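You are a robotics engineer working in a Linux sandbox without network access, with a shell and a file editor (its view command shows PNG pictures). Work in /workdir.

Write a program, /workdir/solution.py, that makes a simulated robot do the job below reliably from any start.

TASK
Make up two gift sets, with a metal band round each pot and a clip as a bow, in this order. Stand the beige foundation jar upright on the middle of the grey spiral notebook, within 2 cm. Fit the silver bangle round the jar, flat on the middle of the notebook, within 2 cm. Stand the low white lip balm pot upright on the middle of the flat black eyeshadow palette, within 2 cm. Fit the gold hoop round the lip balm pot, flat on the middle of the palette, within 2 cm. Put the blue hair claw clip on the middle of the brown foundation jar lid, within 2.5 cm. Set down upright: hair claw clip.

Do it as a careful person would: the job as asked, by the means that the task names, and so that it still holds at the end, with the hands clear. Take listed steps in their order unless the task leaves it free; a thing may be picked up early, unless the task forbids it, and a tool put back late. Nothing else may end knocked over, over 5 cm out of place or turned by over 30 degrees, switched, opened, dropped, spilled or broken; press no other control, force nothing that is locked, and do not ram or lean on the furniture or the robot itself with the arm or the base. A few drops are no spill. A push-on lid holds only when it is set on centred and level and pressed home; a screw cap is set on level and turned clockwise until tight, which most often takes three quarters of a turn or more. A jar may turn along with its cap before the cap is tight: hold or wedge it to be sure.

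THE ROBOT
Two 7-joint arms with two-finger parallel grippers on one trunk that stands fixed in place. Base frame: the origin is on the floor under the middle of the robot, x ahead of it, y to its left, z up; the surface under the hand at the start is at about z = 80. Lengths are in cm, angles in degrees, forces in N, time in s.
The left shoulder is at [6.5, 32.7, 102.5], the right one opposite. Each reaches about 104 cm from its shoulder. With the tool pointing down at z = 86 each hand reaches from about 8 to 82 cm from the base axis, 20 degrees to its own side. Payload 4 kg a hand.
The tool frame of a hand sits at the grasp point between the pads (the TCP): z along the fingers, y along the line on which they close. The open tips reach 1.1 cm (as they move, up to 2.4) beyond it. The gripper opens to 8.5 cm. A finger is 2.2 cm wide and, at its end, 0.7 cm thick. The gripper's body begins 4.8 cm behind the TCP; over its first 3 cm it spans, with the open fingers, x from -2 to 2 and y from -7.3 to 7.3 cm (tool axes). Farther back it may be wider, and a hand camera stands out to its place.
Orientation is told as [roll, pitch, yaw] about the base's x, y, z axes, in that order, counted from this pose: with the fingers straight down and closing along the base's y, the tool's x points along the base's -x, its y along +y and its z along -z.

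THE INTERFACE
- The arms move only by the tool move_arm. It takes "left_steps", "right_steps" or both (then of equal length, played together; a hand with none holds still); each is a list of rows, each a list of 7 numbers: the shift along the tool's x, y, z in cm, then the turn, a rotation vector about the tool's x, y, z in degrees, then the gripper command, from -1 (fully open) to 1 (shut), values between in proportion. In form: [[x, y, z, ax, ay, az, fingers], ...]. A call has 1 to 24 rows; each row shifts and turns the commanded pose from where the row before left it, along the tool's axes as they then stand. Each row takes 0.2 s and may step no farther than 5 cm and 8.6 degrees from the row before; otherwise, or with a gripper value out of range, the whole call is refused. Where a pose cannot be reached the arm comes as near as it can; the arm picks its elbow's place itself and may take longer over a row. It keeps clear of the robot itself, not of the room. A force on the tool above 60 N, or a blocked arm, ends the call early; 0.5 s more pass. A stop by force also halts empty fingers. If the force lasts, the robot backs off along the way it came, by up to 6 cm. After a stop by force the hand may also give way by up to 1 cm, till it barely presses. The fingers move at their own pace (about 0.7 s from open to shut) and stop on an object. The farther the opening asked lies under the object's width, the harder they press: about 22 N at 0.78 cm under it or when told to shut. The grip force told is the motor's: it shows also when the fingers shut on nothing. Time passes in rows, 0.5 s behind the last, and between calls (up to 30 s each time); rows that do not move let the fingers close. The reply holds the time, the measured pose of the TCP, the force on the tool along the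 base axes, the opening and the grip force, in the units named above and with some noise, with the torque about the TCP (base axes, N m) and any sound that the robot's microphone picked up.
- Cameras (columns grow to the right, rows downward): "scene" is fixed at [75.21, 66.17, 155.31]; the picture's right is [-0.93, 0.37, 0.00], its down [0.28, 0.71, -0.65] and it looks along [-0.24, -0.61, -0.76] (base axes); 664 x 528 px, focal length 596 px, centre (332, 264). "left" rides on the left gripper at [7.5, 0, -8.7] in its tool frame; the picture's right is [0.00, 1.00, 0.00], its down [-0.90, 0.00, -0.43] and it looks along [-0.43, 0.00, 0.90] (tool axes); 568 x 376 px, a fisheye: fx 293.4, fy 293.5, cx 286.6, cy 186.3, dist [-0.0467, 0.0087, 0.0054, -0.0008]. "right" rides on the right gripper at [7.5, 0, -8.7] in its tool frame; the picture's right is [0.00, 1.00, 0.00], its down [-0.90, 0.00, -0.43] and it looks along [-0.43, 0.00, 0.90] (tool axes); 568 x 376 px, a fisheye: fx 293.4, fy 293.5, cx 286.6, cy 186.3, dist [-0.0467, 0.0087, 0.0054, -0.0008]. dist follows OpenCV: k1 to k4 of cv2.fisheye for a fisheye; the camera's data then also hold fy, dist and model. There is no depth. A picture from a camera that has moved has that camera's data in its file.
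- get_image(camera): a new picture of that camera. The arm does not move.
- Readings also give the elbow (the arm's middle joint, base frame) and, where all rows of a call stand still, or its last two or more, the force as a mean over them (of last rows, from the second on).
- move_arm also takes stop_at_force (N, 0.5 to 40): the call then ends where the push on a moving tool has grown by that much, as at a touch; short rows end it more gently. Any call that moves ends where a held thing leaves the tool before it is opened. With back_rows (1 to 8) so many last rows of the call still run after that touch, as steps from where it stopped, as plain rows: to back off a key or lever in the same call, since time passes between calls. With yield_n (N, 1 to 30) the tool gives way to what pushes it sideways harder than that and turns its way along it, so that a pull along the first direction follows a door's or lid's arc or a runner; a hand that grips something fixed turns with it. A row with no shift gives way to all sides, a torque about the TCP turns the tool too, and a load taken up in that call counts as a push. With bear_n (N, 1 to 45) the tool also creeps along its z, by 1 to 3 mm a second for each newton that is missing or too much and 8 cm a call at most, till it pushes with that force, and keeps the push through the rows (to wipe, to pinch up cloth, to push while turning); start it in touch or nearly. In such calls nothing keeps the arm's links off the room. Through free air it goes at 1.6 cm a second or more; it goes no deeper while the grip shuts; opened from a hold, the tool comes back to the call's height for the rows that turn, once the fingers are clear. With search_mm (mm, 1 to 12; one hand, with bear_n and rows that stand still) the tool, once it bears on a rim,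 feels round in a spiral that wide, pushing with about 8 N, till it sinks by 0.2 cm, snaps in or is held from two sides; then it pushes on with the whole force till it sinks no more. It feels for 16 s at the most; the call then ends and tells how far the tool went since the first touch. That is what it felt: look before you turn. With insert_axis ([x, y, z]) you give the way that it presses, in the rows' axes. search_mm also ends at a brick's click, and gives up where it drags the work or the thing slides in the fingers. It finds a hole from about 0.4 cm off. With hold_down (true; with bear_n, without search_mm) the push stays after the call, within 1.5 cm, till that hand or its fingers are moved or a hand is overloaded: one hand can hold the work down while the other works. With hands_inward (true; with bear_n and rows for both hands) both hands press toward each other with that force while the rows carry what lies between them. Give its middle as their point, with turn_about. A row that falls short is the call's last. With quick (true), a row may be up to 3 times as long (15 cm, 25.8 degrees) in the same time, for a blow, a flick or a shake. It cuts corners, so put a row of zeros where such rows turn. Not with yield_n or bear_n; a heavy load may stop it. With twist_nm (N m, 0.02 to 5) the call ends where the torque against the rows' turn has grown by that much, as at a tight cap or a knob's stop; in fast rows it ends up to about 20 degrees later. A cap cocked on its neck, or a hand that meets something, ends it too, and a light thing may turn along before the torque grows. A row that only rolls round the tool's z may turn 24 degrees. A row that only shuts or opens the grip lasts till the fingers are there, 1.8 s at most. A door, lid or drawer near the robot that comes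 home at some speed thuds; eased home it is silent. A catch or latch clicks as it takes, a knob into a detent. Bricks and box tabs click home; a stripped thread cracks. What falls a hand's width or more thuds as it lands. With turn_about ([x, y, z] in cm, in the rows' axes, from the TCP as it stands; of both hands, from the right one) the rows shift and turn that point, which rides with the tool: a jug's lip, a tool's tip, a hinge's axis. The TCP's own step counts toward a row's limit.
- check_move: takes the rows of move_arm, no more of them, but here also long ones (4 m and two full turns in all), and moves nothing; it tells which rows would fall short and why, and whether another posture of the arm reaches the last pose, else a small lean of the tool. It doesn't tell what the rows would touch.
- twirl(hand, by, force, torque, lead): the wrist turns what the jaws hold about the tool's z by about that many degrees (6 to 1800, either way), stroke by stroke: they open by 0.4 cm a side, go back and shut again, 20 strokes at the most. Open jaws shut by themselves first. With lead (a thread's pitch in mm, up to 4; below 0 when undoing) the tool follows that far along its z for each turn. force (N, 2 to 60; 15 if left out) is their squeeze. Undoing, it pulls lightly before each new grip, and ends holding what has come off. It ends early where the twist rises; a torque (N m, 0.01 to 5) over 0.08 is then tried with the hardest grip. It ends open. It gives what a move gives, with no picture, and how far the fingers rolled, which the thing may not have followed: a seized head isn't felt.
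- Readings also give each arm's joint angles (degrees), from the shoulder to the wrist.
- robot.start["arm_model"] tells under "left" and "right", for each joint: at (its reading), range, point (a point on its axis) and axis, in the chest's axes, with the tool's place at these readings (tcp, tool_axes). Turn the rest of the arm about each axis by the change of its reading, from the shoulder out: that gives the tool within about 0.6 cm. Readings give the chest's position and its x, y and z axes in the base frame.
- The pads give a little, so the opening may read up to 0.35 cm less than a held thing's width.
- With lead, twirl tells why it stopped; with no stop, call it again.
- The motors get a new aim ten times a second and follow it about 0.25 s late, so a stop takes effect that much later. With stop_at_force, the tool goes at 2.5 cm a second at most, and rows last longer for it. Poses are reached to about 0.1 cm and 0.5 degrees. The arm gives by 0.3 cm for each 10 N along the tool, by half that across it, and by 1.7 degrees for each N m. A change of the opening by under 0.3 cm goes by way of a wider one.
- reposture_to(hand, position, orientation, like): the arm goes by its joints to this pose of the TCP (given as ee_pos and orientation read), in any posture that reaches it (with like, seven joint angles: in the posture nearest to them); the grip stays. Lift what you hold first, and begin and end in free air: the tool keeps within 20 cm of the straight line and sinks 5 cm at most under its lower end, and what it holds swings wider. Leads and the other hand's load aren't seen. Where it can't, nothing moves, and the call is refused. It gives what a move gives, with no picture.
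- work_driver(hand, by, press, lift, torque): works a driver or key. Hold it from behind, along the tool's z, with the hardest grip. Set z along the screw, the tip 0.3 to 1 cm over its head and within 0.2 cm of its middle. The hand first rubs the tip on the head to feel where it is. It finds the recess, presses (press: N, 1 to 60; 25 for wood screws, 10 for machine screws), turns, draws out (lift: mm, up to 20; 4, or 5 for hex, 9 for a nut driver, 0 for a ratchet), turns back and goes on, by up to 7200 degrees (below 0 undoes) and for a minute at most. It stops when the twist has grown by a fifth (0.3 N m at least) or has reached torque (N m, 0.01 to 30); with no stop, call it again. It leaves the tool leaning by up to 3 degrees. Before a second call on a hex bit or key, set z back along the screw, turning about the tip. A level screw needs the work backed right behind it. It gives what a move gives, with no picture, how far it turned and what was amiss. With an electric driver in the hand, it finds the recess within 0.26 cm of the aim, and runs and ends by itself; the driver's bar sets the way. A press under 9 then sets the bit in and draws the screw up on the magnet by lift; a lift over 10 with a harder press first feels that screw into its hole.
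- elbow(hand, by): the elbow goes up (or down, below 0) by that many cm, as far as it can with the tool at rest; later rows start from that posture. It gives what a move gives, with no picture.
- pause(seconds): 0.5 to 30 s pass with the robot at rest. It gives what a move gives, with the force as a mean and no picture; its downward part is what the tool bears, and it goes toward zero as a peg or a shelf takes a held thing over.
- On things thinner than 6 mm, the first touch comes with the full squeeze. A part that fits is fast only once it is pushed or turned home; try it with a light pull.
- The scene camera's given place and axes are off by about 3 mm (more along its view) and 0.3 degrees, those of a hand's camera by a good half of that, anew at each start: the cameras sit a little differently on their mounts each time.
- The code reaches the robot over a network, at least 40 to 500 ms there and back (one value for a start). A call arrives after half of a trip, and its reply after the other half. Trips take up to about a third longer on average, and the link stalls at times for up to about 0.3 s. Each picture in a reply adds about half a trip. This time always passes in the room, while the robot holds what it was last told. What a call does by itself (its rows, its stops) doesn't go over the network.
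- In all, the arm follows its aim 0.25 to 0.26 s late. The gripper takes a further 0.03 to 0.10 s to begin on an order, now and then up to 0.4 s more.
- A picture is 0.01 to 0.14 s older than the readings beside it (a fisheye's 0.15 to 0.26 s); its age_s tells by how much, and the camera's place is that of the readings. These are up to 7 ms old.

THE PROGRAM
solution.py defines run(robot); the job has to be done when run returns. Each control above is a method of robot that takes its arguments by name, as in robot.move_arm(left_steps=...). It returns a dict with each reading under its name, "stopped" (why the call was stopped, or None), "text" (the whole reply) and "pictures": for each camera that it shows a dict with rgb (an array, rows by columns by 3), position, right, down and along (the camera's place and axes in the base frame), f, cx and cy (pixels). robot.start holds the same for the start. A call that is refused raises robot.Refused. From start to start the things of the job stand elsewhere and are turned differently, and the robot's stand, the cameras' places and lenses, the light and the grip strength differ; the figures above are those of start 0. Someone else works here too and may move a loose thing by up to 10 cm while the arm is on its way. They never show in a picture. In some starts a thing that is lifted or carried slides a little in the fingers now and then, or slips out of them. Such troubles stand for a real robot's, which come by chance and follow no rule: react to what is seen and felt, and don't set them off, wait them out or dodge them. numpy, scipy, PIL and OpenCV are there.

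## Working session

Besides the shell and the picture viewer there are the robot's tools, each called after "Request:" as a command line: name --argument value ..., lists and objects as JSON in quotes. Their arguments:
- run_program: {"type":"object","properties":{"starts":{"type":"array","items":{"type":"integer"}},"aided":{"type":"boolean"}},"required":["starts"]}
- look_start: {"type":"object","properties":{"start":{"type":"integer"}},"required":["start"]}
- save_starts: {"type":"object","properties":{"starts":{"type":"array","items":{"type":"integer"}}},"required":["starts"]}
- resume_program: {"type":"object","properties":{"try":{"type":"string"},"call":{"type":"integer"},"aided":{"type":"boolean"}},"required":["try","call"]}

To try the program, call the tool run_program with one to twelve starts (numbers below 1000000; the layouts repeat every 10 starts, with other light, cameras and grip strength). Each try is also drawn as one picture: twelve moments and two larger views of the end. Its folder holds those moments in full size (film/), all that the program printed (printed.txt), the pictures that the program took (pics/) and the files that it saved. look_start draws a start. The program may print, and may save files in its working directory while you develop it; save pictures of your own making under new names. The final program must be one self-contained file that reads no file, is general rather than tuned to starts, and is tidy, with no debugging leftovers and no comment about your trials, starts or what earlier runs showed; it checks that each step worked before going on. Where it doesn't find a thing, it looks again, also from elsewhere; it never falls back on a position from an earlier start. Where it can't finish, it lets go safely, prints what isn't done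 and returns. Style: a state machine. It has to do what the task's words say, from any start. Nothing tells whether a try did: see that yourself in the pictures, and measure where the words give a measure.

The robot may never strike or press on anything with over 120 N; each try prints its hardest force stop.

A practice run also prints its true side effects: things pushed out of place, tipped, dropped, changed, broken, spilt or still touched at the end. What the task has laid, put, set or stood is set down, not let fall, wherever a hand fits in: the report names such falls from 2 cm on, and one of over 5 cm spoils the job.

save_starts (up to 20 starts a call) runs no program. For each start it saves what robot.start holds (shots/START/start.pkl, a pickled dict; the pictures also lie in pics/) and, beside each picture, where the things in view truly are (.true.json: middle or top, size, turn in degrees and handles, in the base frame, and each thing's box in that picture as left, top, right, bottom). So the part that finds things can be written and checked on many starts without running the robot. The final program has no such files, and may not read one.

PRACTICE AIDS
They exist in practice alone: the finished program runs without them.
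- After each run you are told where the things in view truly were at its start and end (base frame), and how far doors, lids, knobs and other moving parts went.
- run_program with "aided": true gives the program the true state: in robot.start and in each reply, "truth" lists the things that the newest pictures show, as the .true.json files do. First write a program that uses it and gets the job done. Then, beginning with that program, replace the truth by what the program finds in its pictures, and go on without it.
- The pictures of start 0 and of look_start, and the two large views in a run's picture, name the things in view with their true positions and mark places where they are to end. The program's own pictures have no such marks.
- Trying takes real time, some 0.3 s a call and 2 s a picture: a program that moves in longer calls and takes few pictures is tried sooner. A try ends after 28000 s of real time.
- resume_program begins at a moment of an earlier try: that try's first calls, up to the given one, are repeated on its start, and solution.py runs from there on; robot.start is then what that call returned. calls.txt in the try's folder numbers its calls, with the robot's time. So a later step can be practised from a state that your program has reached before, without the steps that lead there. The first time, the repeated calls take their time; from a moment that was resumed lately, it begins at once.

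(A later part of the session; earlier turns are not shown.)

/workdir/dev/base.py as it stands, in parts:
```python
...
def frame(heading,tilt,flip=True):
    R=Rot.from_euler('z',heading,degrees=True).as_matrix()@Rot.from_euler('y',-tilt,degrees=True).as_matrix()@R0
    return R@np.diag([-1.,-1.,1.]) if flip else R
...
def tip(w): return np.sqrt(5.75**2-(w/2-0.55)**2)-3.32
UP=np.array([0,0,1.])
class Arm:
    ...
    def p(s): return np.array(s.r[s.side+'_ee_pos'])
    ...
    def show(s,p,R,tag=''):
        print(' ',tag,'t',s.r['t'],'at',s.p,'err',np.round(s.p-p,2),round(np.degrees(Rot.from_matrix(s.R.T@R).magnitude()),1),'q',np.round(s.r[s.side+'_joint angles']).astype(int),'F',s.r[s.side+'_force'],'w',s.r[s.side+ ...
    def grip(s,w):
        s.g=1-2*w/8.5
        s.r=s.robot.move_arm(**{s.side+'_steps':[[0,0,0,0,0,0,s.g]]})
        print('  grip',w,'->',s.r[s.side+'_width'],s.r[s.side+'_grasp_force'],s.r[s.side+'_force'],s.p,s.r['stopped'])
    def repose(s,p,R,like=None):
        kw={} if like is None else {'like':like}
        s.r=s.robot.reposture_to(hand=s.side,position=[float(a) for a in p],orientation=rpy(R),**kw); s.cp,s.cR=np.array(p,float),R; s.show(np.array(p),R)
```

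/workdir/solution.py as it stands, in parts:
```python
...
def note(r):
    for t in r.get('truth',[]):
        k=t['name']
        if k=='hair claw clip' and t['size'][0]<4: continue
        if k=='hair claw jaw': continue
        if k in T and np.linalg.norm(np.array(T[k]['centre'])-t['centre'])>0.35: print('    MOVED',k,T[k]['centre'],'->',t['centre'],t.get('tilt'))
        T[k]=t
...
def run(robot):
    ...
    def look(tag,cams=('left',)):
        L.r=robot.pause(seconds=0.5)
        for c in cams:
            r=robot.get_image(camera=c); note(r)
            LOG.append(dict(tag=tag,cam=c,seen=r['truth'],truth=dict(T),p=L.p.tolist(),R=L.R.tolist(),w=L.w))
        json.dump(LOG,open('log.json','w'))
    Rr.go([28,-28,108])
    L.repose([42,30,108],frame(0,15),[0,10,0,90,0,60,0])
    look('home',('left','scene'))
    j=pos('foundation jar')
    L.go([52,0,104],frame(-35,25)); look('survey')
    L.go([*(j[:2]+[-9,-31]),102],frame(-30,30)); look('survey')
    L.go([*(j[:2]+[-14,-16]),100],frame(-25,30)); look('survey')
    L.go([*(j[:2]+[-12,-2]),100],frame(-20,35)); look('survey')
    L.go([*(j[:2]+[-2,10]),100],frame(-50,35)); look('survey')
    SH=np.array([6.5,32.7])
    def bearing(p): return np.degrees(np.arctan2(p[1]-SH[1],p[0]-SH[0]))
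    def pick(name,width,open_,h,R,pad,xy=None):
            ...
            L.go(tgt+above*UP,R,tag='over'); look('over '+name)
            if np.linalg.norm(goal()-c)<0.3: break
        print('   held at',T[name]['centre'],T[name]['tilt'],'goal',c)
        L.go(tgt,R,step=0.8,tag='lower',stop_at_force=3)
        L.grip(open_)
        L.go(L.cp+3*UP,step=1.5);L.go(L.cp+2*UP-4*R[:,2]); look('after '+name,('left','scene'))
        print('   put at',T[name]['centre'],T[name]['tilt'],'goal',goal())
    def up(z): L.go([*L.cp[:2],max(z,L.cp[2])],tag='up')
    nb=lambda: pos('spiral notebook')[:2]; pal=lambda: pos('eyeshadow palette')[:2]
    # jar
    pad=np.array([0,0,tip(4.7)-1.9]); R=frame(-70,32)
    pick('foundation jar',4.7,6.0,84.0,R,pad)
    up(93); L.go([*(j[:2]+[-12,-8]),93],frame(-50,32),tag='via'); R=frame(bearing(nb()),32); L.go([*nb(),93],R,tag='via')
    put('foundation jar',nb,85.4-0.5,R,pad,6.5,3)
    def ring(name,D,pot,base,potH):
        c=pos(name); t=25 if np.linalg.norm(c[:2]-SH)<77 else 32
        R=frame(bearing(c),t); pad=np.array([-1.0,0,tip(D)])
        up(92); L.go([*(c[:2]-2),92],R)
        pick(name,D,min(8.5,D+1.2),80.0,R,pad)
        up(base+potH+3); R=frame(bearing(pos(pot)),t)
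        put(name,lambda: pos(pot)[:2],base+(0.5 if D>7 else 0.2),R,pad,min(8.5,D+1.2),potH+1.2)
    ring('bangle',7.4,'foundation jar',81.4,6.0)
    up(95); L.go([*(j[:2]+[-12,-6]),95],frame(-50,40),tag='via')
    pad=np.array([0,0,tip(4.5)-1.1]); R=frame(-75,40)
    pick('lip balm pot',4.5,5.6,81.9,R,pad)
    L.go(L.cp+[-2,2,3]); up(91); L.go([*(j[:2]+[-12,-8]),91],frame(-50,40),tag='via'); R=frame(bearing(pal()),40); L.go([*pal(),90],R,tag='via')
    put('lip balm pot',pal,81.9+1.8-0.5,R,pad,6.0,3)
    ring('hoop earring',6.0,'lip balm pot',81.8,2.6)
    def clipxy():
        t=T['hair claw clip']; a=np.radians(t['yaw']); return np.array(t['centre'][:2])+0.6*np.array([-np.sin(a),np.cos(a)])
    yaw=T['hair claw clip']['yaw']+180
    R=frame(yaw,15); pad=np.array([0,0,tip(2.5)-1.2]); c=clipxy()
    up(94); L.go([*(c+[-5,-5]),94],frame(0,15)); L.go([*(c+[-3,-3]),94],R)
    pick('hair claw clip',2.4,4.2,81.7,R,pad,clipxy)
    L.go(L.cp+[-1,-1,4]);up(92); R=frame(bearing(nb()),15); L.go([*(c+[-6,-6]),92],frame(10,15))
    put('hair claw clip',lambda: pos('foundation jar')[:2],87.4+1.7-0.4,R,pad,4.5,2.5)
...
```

View /workdir/v/a.png

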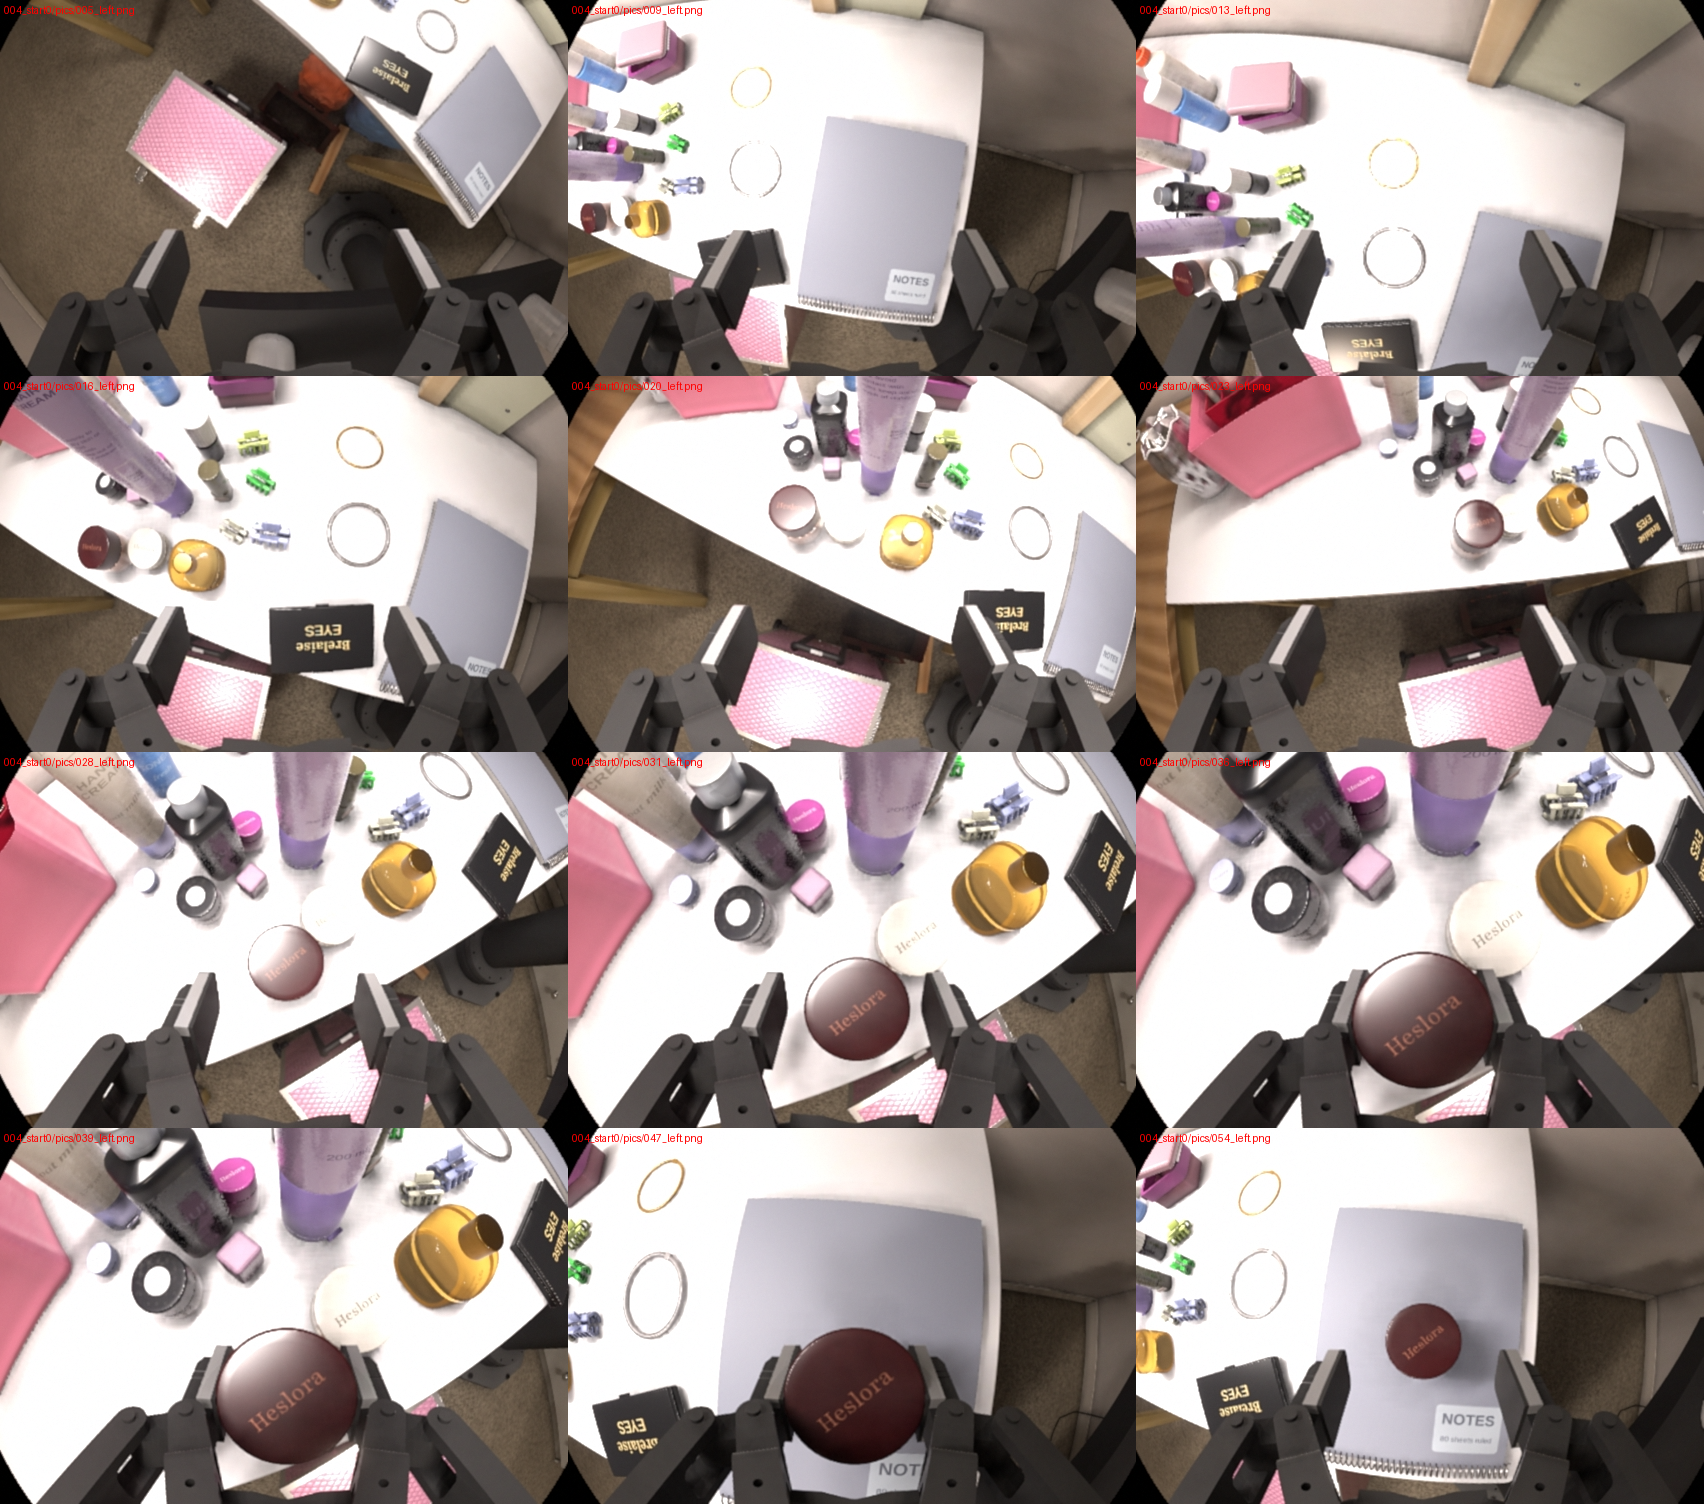

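View /workdir/v/b.png

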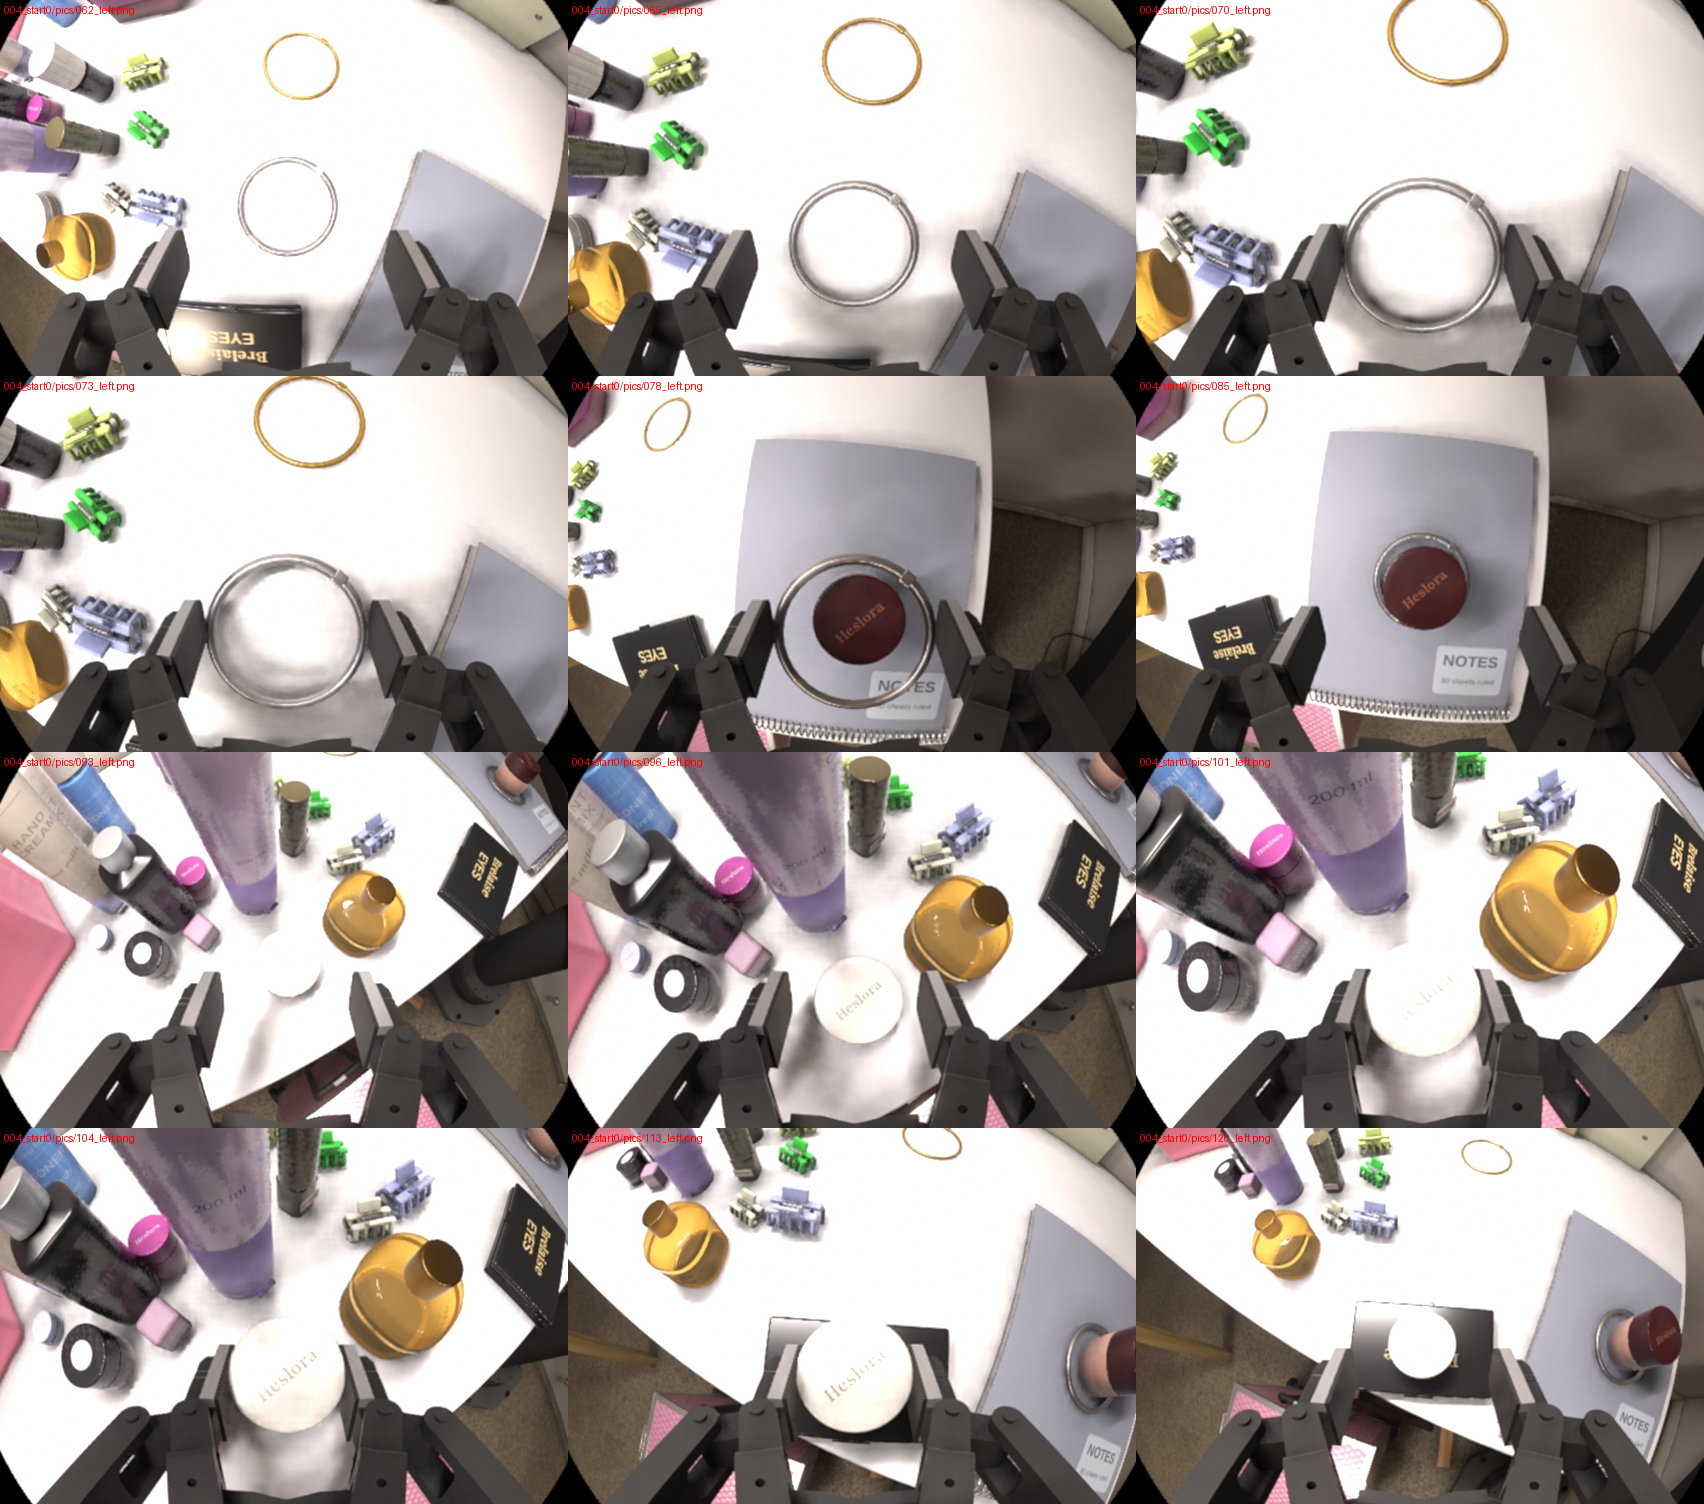

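View /workdir/v/c.png

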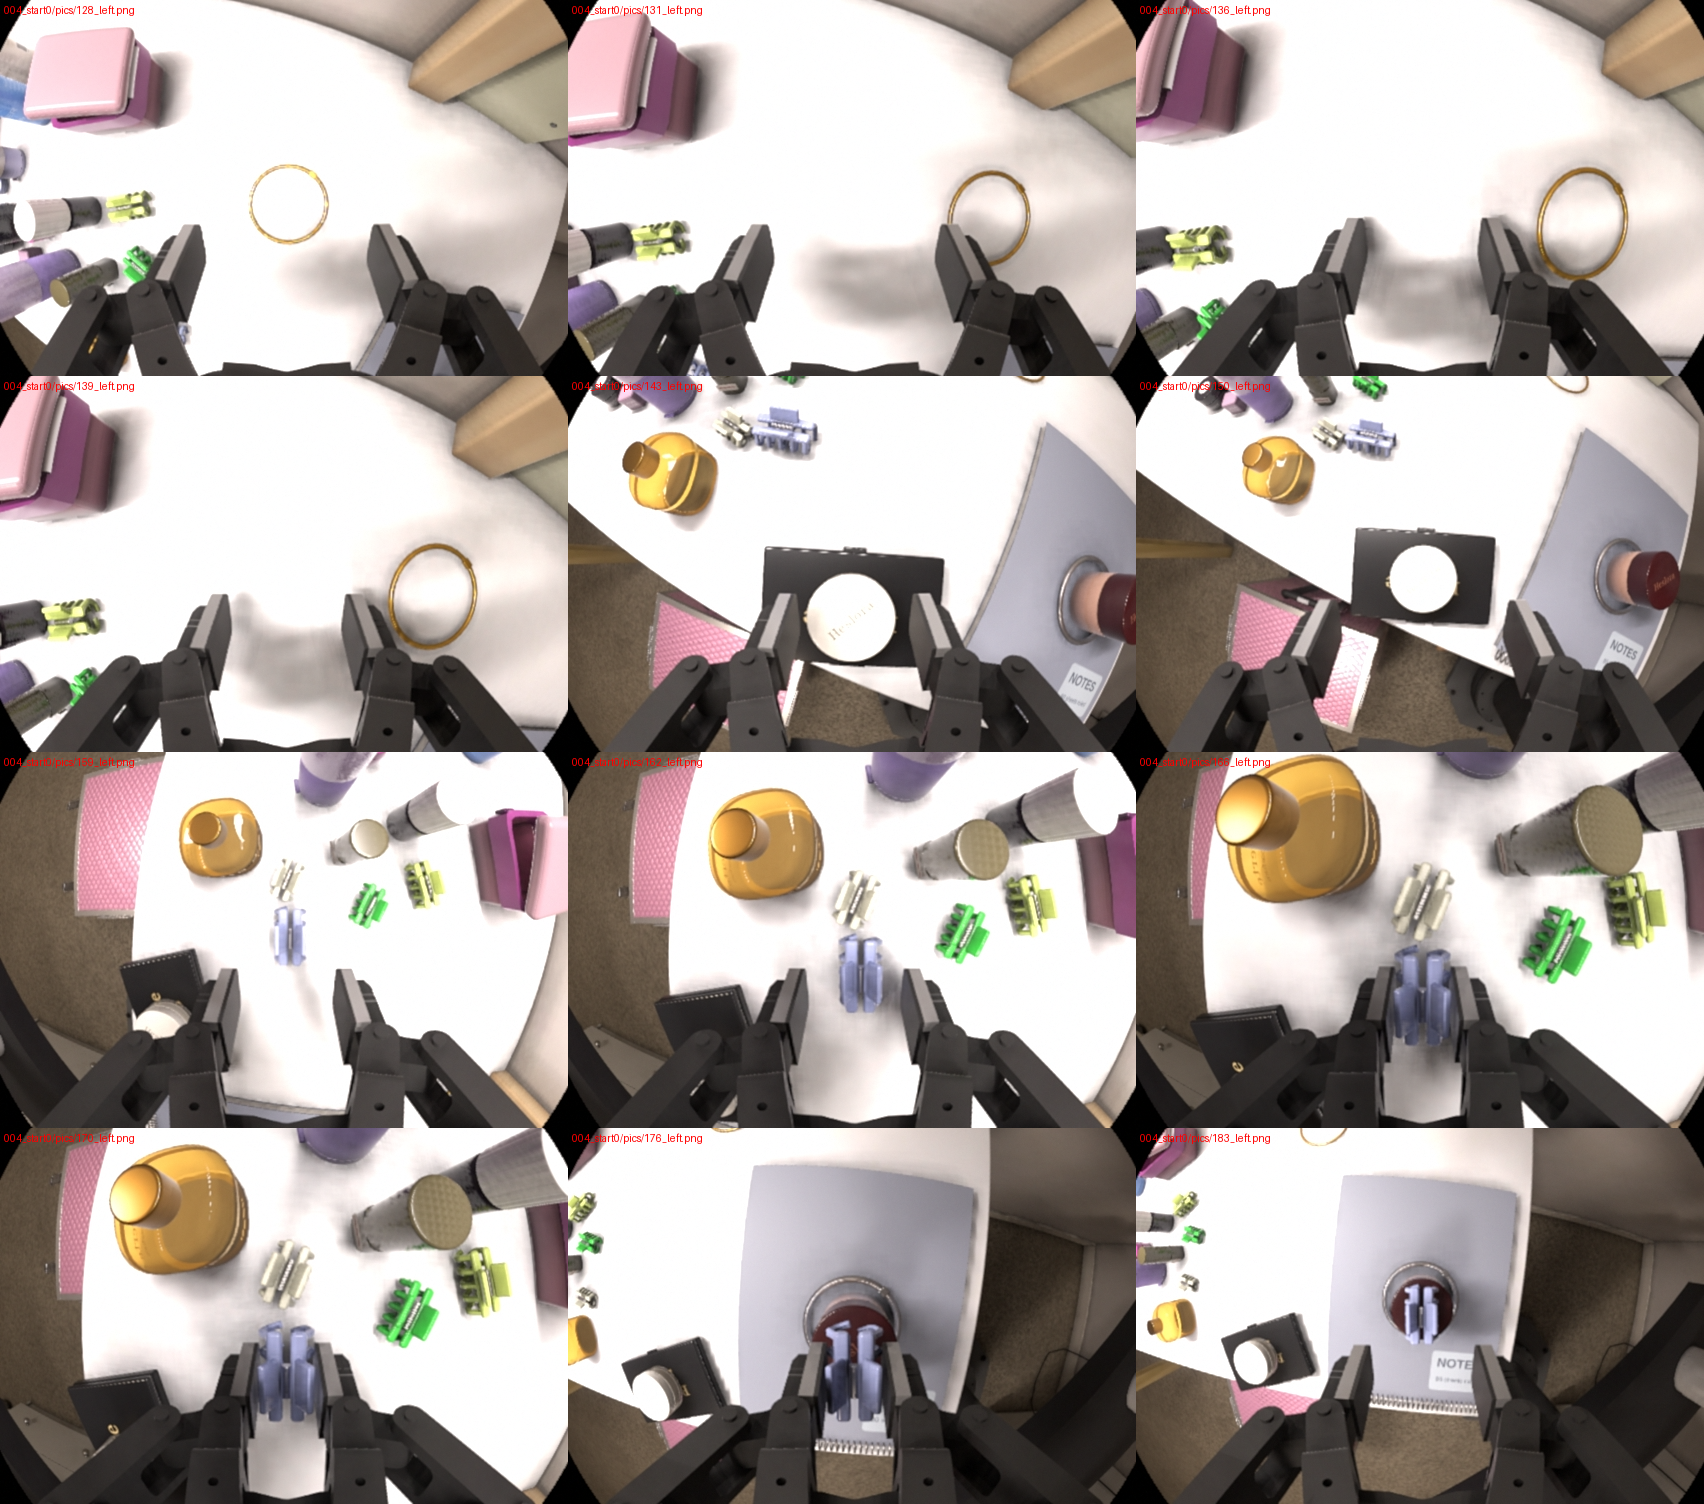

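```bash
cd /workdir; cat dev/base.py > solution.py; cat >> solution.py <<'EOF'
T={}; LOG=[]
def note(r,held=None):
    for t in r.get('truth',[]):
        k=t['name']
        if k=='hair claw clip' and t['size'][0]<4: continue
        if k=='hair claw jaw': continue
        if k in T and 'lid' not in k and k!=held and np.linalg.norm(np.array(T[k]['centre'])-t['centre'])>0.45: print('## MOVED',k,T[k]['centre'],'->',t['centre'],t.get('tilt'),T[k].get('yaw'),t.get('yaw'))
        T[k]=t
def pos(k): return np.array(T[k]['centre'])
class Lost(Exception): pass
def run(robot):
    L,Rr=Arm(robot,'left'),Arm(robot,'right')
    note(robot.start); S={'held':None}
    def look(tag,cams=('left',)):
        L.r=robot.pause(seconds=0.5)
        for c in cams:
            r=robot.get_image(camera=c); note(r,S['held'])
            LOG.append(dict(tag=tag,cam=c,seen=r['truth'],truth=dict(T),p=L.p.tolist(),R=L.R.tolist(),w=L.w))
        json.dump(LOG,open('log.json','w'))
        if S['held']:
            t=T[S['held']]; print('## inhand',tag,np.round(L.R.T@(pos(S['held'])-L.p),2),'tilt',t['tilt'],'w',L.w,'z',t['centre'][2])
    def elbow():
        q=L.r['left_joint angles']
        if abs(q[2])>15:
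            try: L.r=robot.elbow(hand='left',by=30); L.show(L.cp,L.cR,'elbow')
            except robot.Refused as e: print('refused',e)
    def trim(p,n=2):
        for k in range(n):
            e=L.p-p
            if np.linalg.norm(e)<0.1: break
            L.go(L.cp-e,tag='trim'); print('## trim',np.round(e,2),'->',np.round(L.p-p,2))
    Rr.go([28,-28,108])
    L.repose([42,30,108],frame(0,35),[0,10,0,90,0,60,0])
    look('home',('left','scene'))
    j=pos('foundation jar'); U=np.array([1,1,0])/2**.5; V=np.array([1,-1,0])/2**.5; j0=j*[1,1,0]
    SH=np.array([6.5,32.7])
    def bearing(p): return np.degrees(np.arctan2(p[1]-SH[1],p[0]-SH[0]))
    for du,hd,tl in ((12,-45,40),(-1,-45,40),(-14,-35,40),(-27,-35,35),(-40,-40,30)):
        L.go(j0+du*U-7*V+103*UP,frame(hd,tl)); look('survey')
    elbow()
    L.go(j0-27*U+17*V+102*UP,frame(-25,30)); look('survey2')
    def go(*a,**k):
        st=L.go(*a,**k)
        if S['held'] and L.r['left_grasp_force']<5:
            look('lost',('left','scene')); n=S['held']; print('## LOST',n,T[n]['centre'],T[n]['tilt'],'hand',L.p,st); S['held']=None; raise Lost()
        if st and 'as much' not in st: print('## STOP',st)
    def pick(name,width,open_,h,Rf,pad,xy=None):
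        print('## PICK',name)
        L.grip(open_); xy=xy or (lambda: pos(name)[:2])
        for k in range(4):
            c=xy(); R=Rf(); tgt=np.array([*c,h()])-R@pad
            go(tgt-4*R[:,2]+5*UP,R,tag='hover'); look('hover '+name)
            if np.linalg.norm(xy()-c)>0.3: print('## moved at hover'); continue
            go(tgt+3.5*UP,R,step=2,tag='pre'); look('pre '+name)
            if np.linalg.norm(xy()-c)<0.3: break
            print('## moved at pre'); go(L.cp+6*UP); look('relook',('left','scene'))
        go(tgt+0.8*UP,R,step=1,tag='down',stop_at_force=5); trim(tgt+0.8*UP)
        go(L.cp-0.8*UP,R,step=1,tag='down',stop_at_force=5)
        L.grip(max(0,width-1.0)); S['held']=name; look('held '+name)
        go(L.cp+1.5*UP,step=1,tag='lift'); look('lifted '+name)
    def put(name,goal,h,R,pad,open_,above):
        print('## PUT',name)
        for k in range(3):
            c=goal(); tgt=np.array([*c,h])-R@pad
            go(tgt+(above+4)*UP,R,tag='high'); look('high '+name)
            if np.linalg.norm(goal()-c)>0.3: continue
            go(tgt+above*UP,R,tag='over'); trim(tgt+above*UP); look('over '+name)
            if np.linalg.norm(goal()-c)<0.3: break
        print('## held at',T[name]['centre'],T[name]['tilt'],'goal',c)
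        go(L.cp-above*UP,R,step=0.8,tag='lower',stop_at_force=3)
        L.grip(open_); 
        L.go(L.cp+3*UP,step=1.5);L.go(L.cp+2*UP-4*R[:,2]); look('after '+name,('left','scene')); S['held']=None
        print('## put at',T[name]['centre'],T[name]['tilt'],'goal',goal())
    def up(z): go([*L.cp[:2],max(z,L.cp[2])],tag='up')
    nb=lambda: pos('spiral notebook')[:2]; pal=lambda: pos('eyeshadow palette')[:2]
    def base(n): return T[n]['foot_top_z'][0]
    def jar():
        n='foundation jar'; home=np.linalg.norm(pos(n)[:2]-j[:2])<11 and (pos(n)-j)@U>-4
        pad=np.array([0,0,tip(4.7)-1.9]); R=frame(-70 if home else bearing(pos(n)),32)
        up(98); go([*(j[:2]+[-14,-8]),98],frame(-40,32),tag='via')
        pick(n,4.7,6.0,lambda:base(n)+4,lambda:R,pad)
        up(93)
        if home: go([*(j[:2]+[-12,-8]),93],frame(-50,32),tag='via')
        R=frame(bearing(nb()),32); go([*nb(),93],R,tag='via')
        put(n,nb,85.1-0.5,R,pad,6.5,2.5)
    def ring(name,D,pot,bz,potH):
        c=pos(name); t=22 if np.linalg.norm(c[:2]-SH)<75 else 32
        Rf=lambda: frame(bearing(pos(name)),t); pad=np.array([-1.0,0,tip(D)])
        up(94); go([*(c[:2]-2),94],Rf()); elbow()
        pick(name,D,min(8.5,D+1.2),lambda:base(name),Rf,pad)
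        up(bz+potH+3); R=frame(bearing(pos(pot)),t)
        put(name,lambda: pos(pot)[:2],bz+(0.5 if D>7 else 0.2),R,pad,min(8.5,D+1.2),potH+1.2)
    def pot():
        n='lip balm pot'; home=(pos(n)-j)@U>-9
        up(96); go([*(j[:2]+[-12,-6]),96],frame(-50,38),tag='via'); elbow()
        pad=np.array([0,0,tip(4.5)-1.1]); R=frame(-75 if home else -50,38)
        pick(n,4.5,5.6,lambda:base(n)+1.9,lambda:R,pad)
        go(L.cp+[-2,2,3]); up(91)
        if home: go([*(j[:2]+[-12,-8]),91],frame(-65,38),tag='via')
        R=frame(-70,38); go([*pal(),91],R,tag='via')
        put(n,pal,81.9+1.5-0.5,R,pad,6.0,2.5)
    def clipxy():
        t=T['hair claw clip']; a=np.radians(t['yaw']); return np.array(t['centre'][:2])+0.6*np.array([-np.sin(a),np.cos(a)])
    def clip():
        n='hair claw clip'; Rf=lambda: frame((T[n]['yaw']+100)%180-100,15); pad=np.array([0,0,tip(2.5)-1.2]); c=clipxy()
        up(96); go([*(c+[-5,-5]),96],frame(0,15)); elbow(); go([*(c+[-3,-3]),94],Rf())
        pick(n,2.4,4.2,lambda:base(n)+1.7,Rf,pad,clipxy)
        go(L.cp+[-1,-1,4]);up(92); R=frame(bearing(nb()),15); go([*(c+[-6,-6]),92],frame(10,15))
        put(n,lambda: pos('foundation jar')[:2],87.1+1.7-0.3,R,pad,4.5,2.5)
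    for f in (jar,lambda: ring('bangle',7.4,'foundation jar',81.1,6.0),pot,lambda: ring('hoop earring',6.0,'lip balm pot',81.5,2.6),clip):
        for k in range(3):
            try: f(); break
            except Lost: L.grip(8.5); L.go([*L.cp[:2],100]); look('relook',('left','scene'))
    up(102); L.go([42,30,108],frame(0,15)); look('end',('scene',))
EOF
cp solution.py dev/aided2.py
```

```text
(no output)
```

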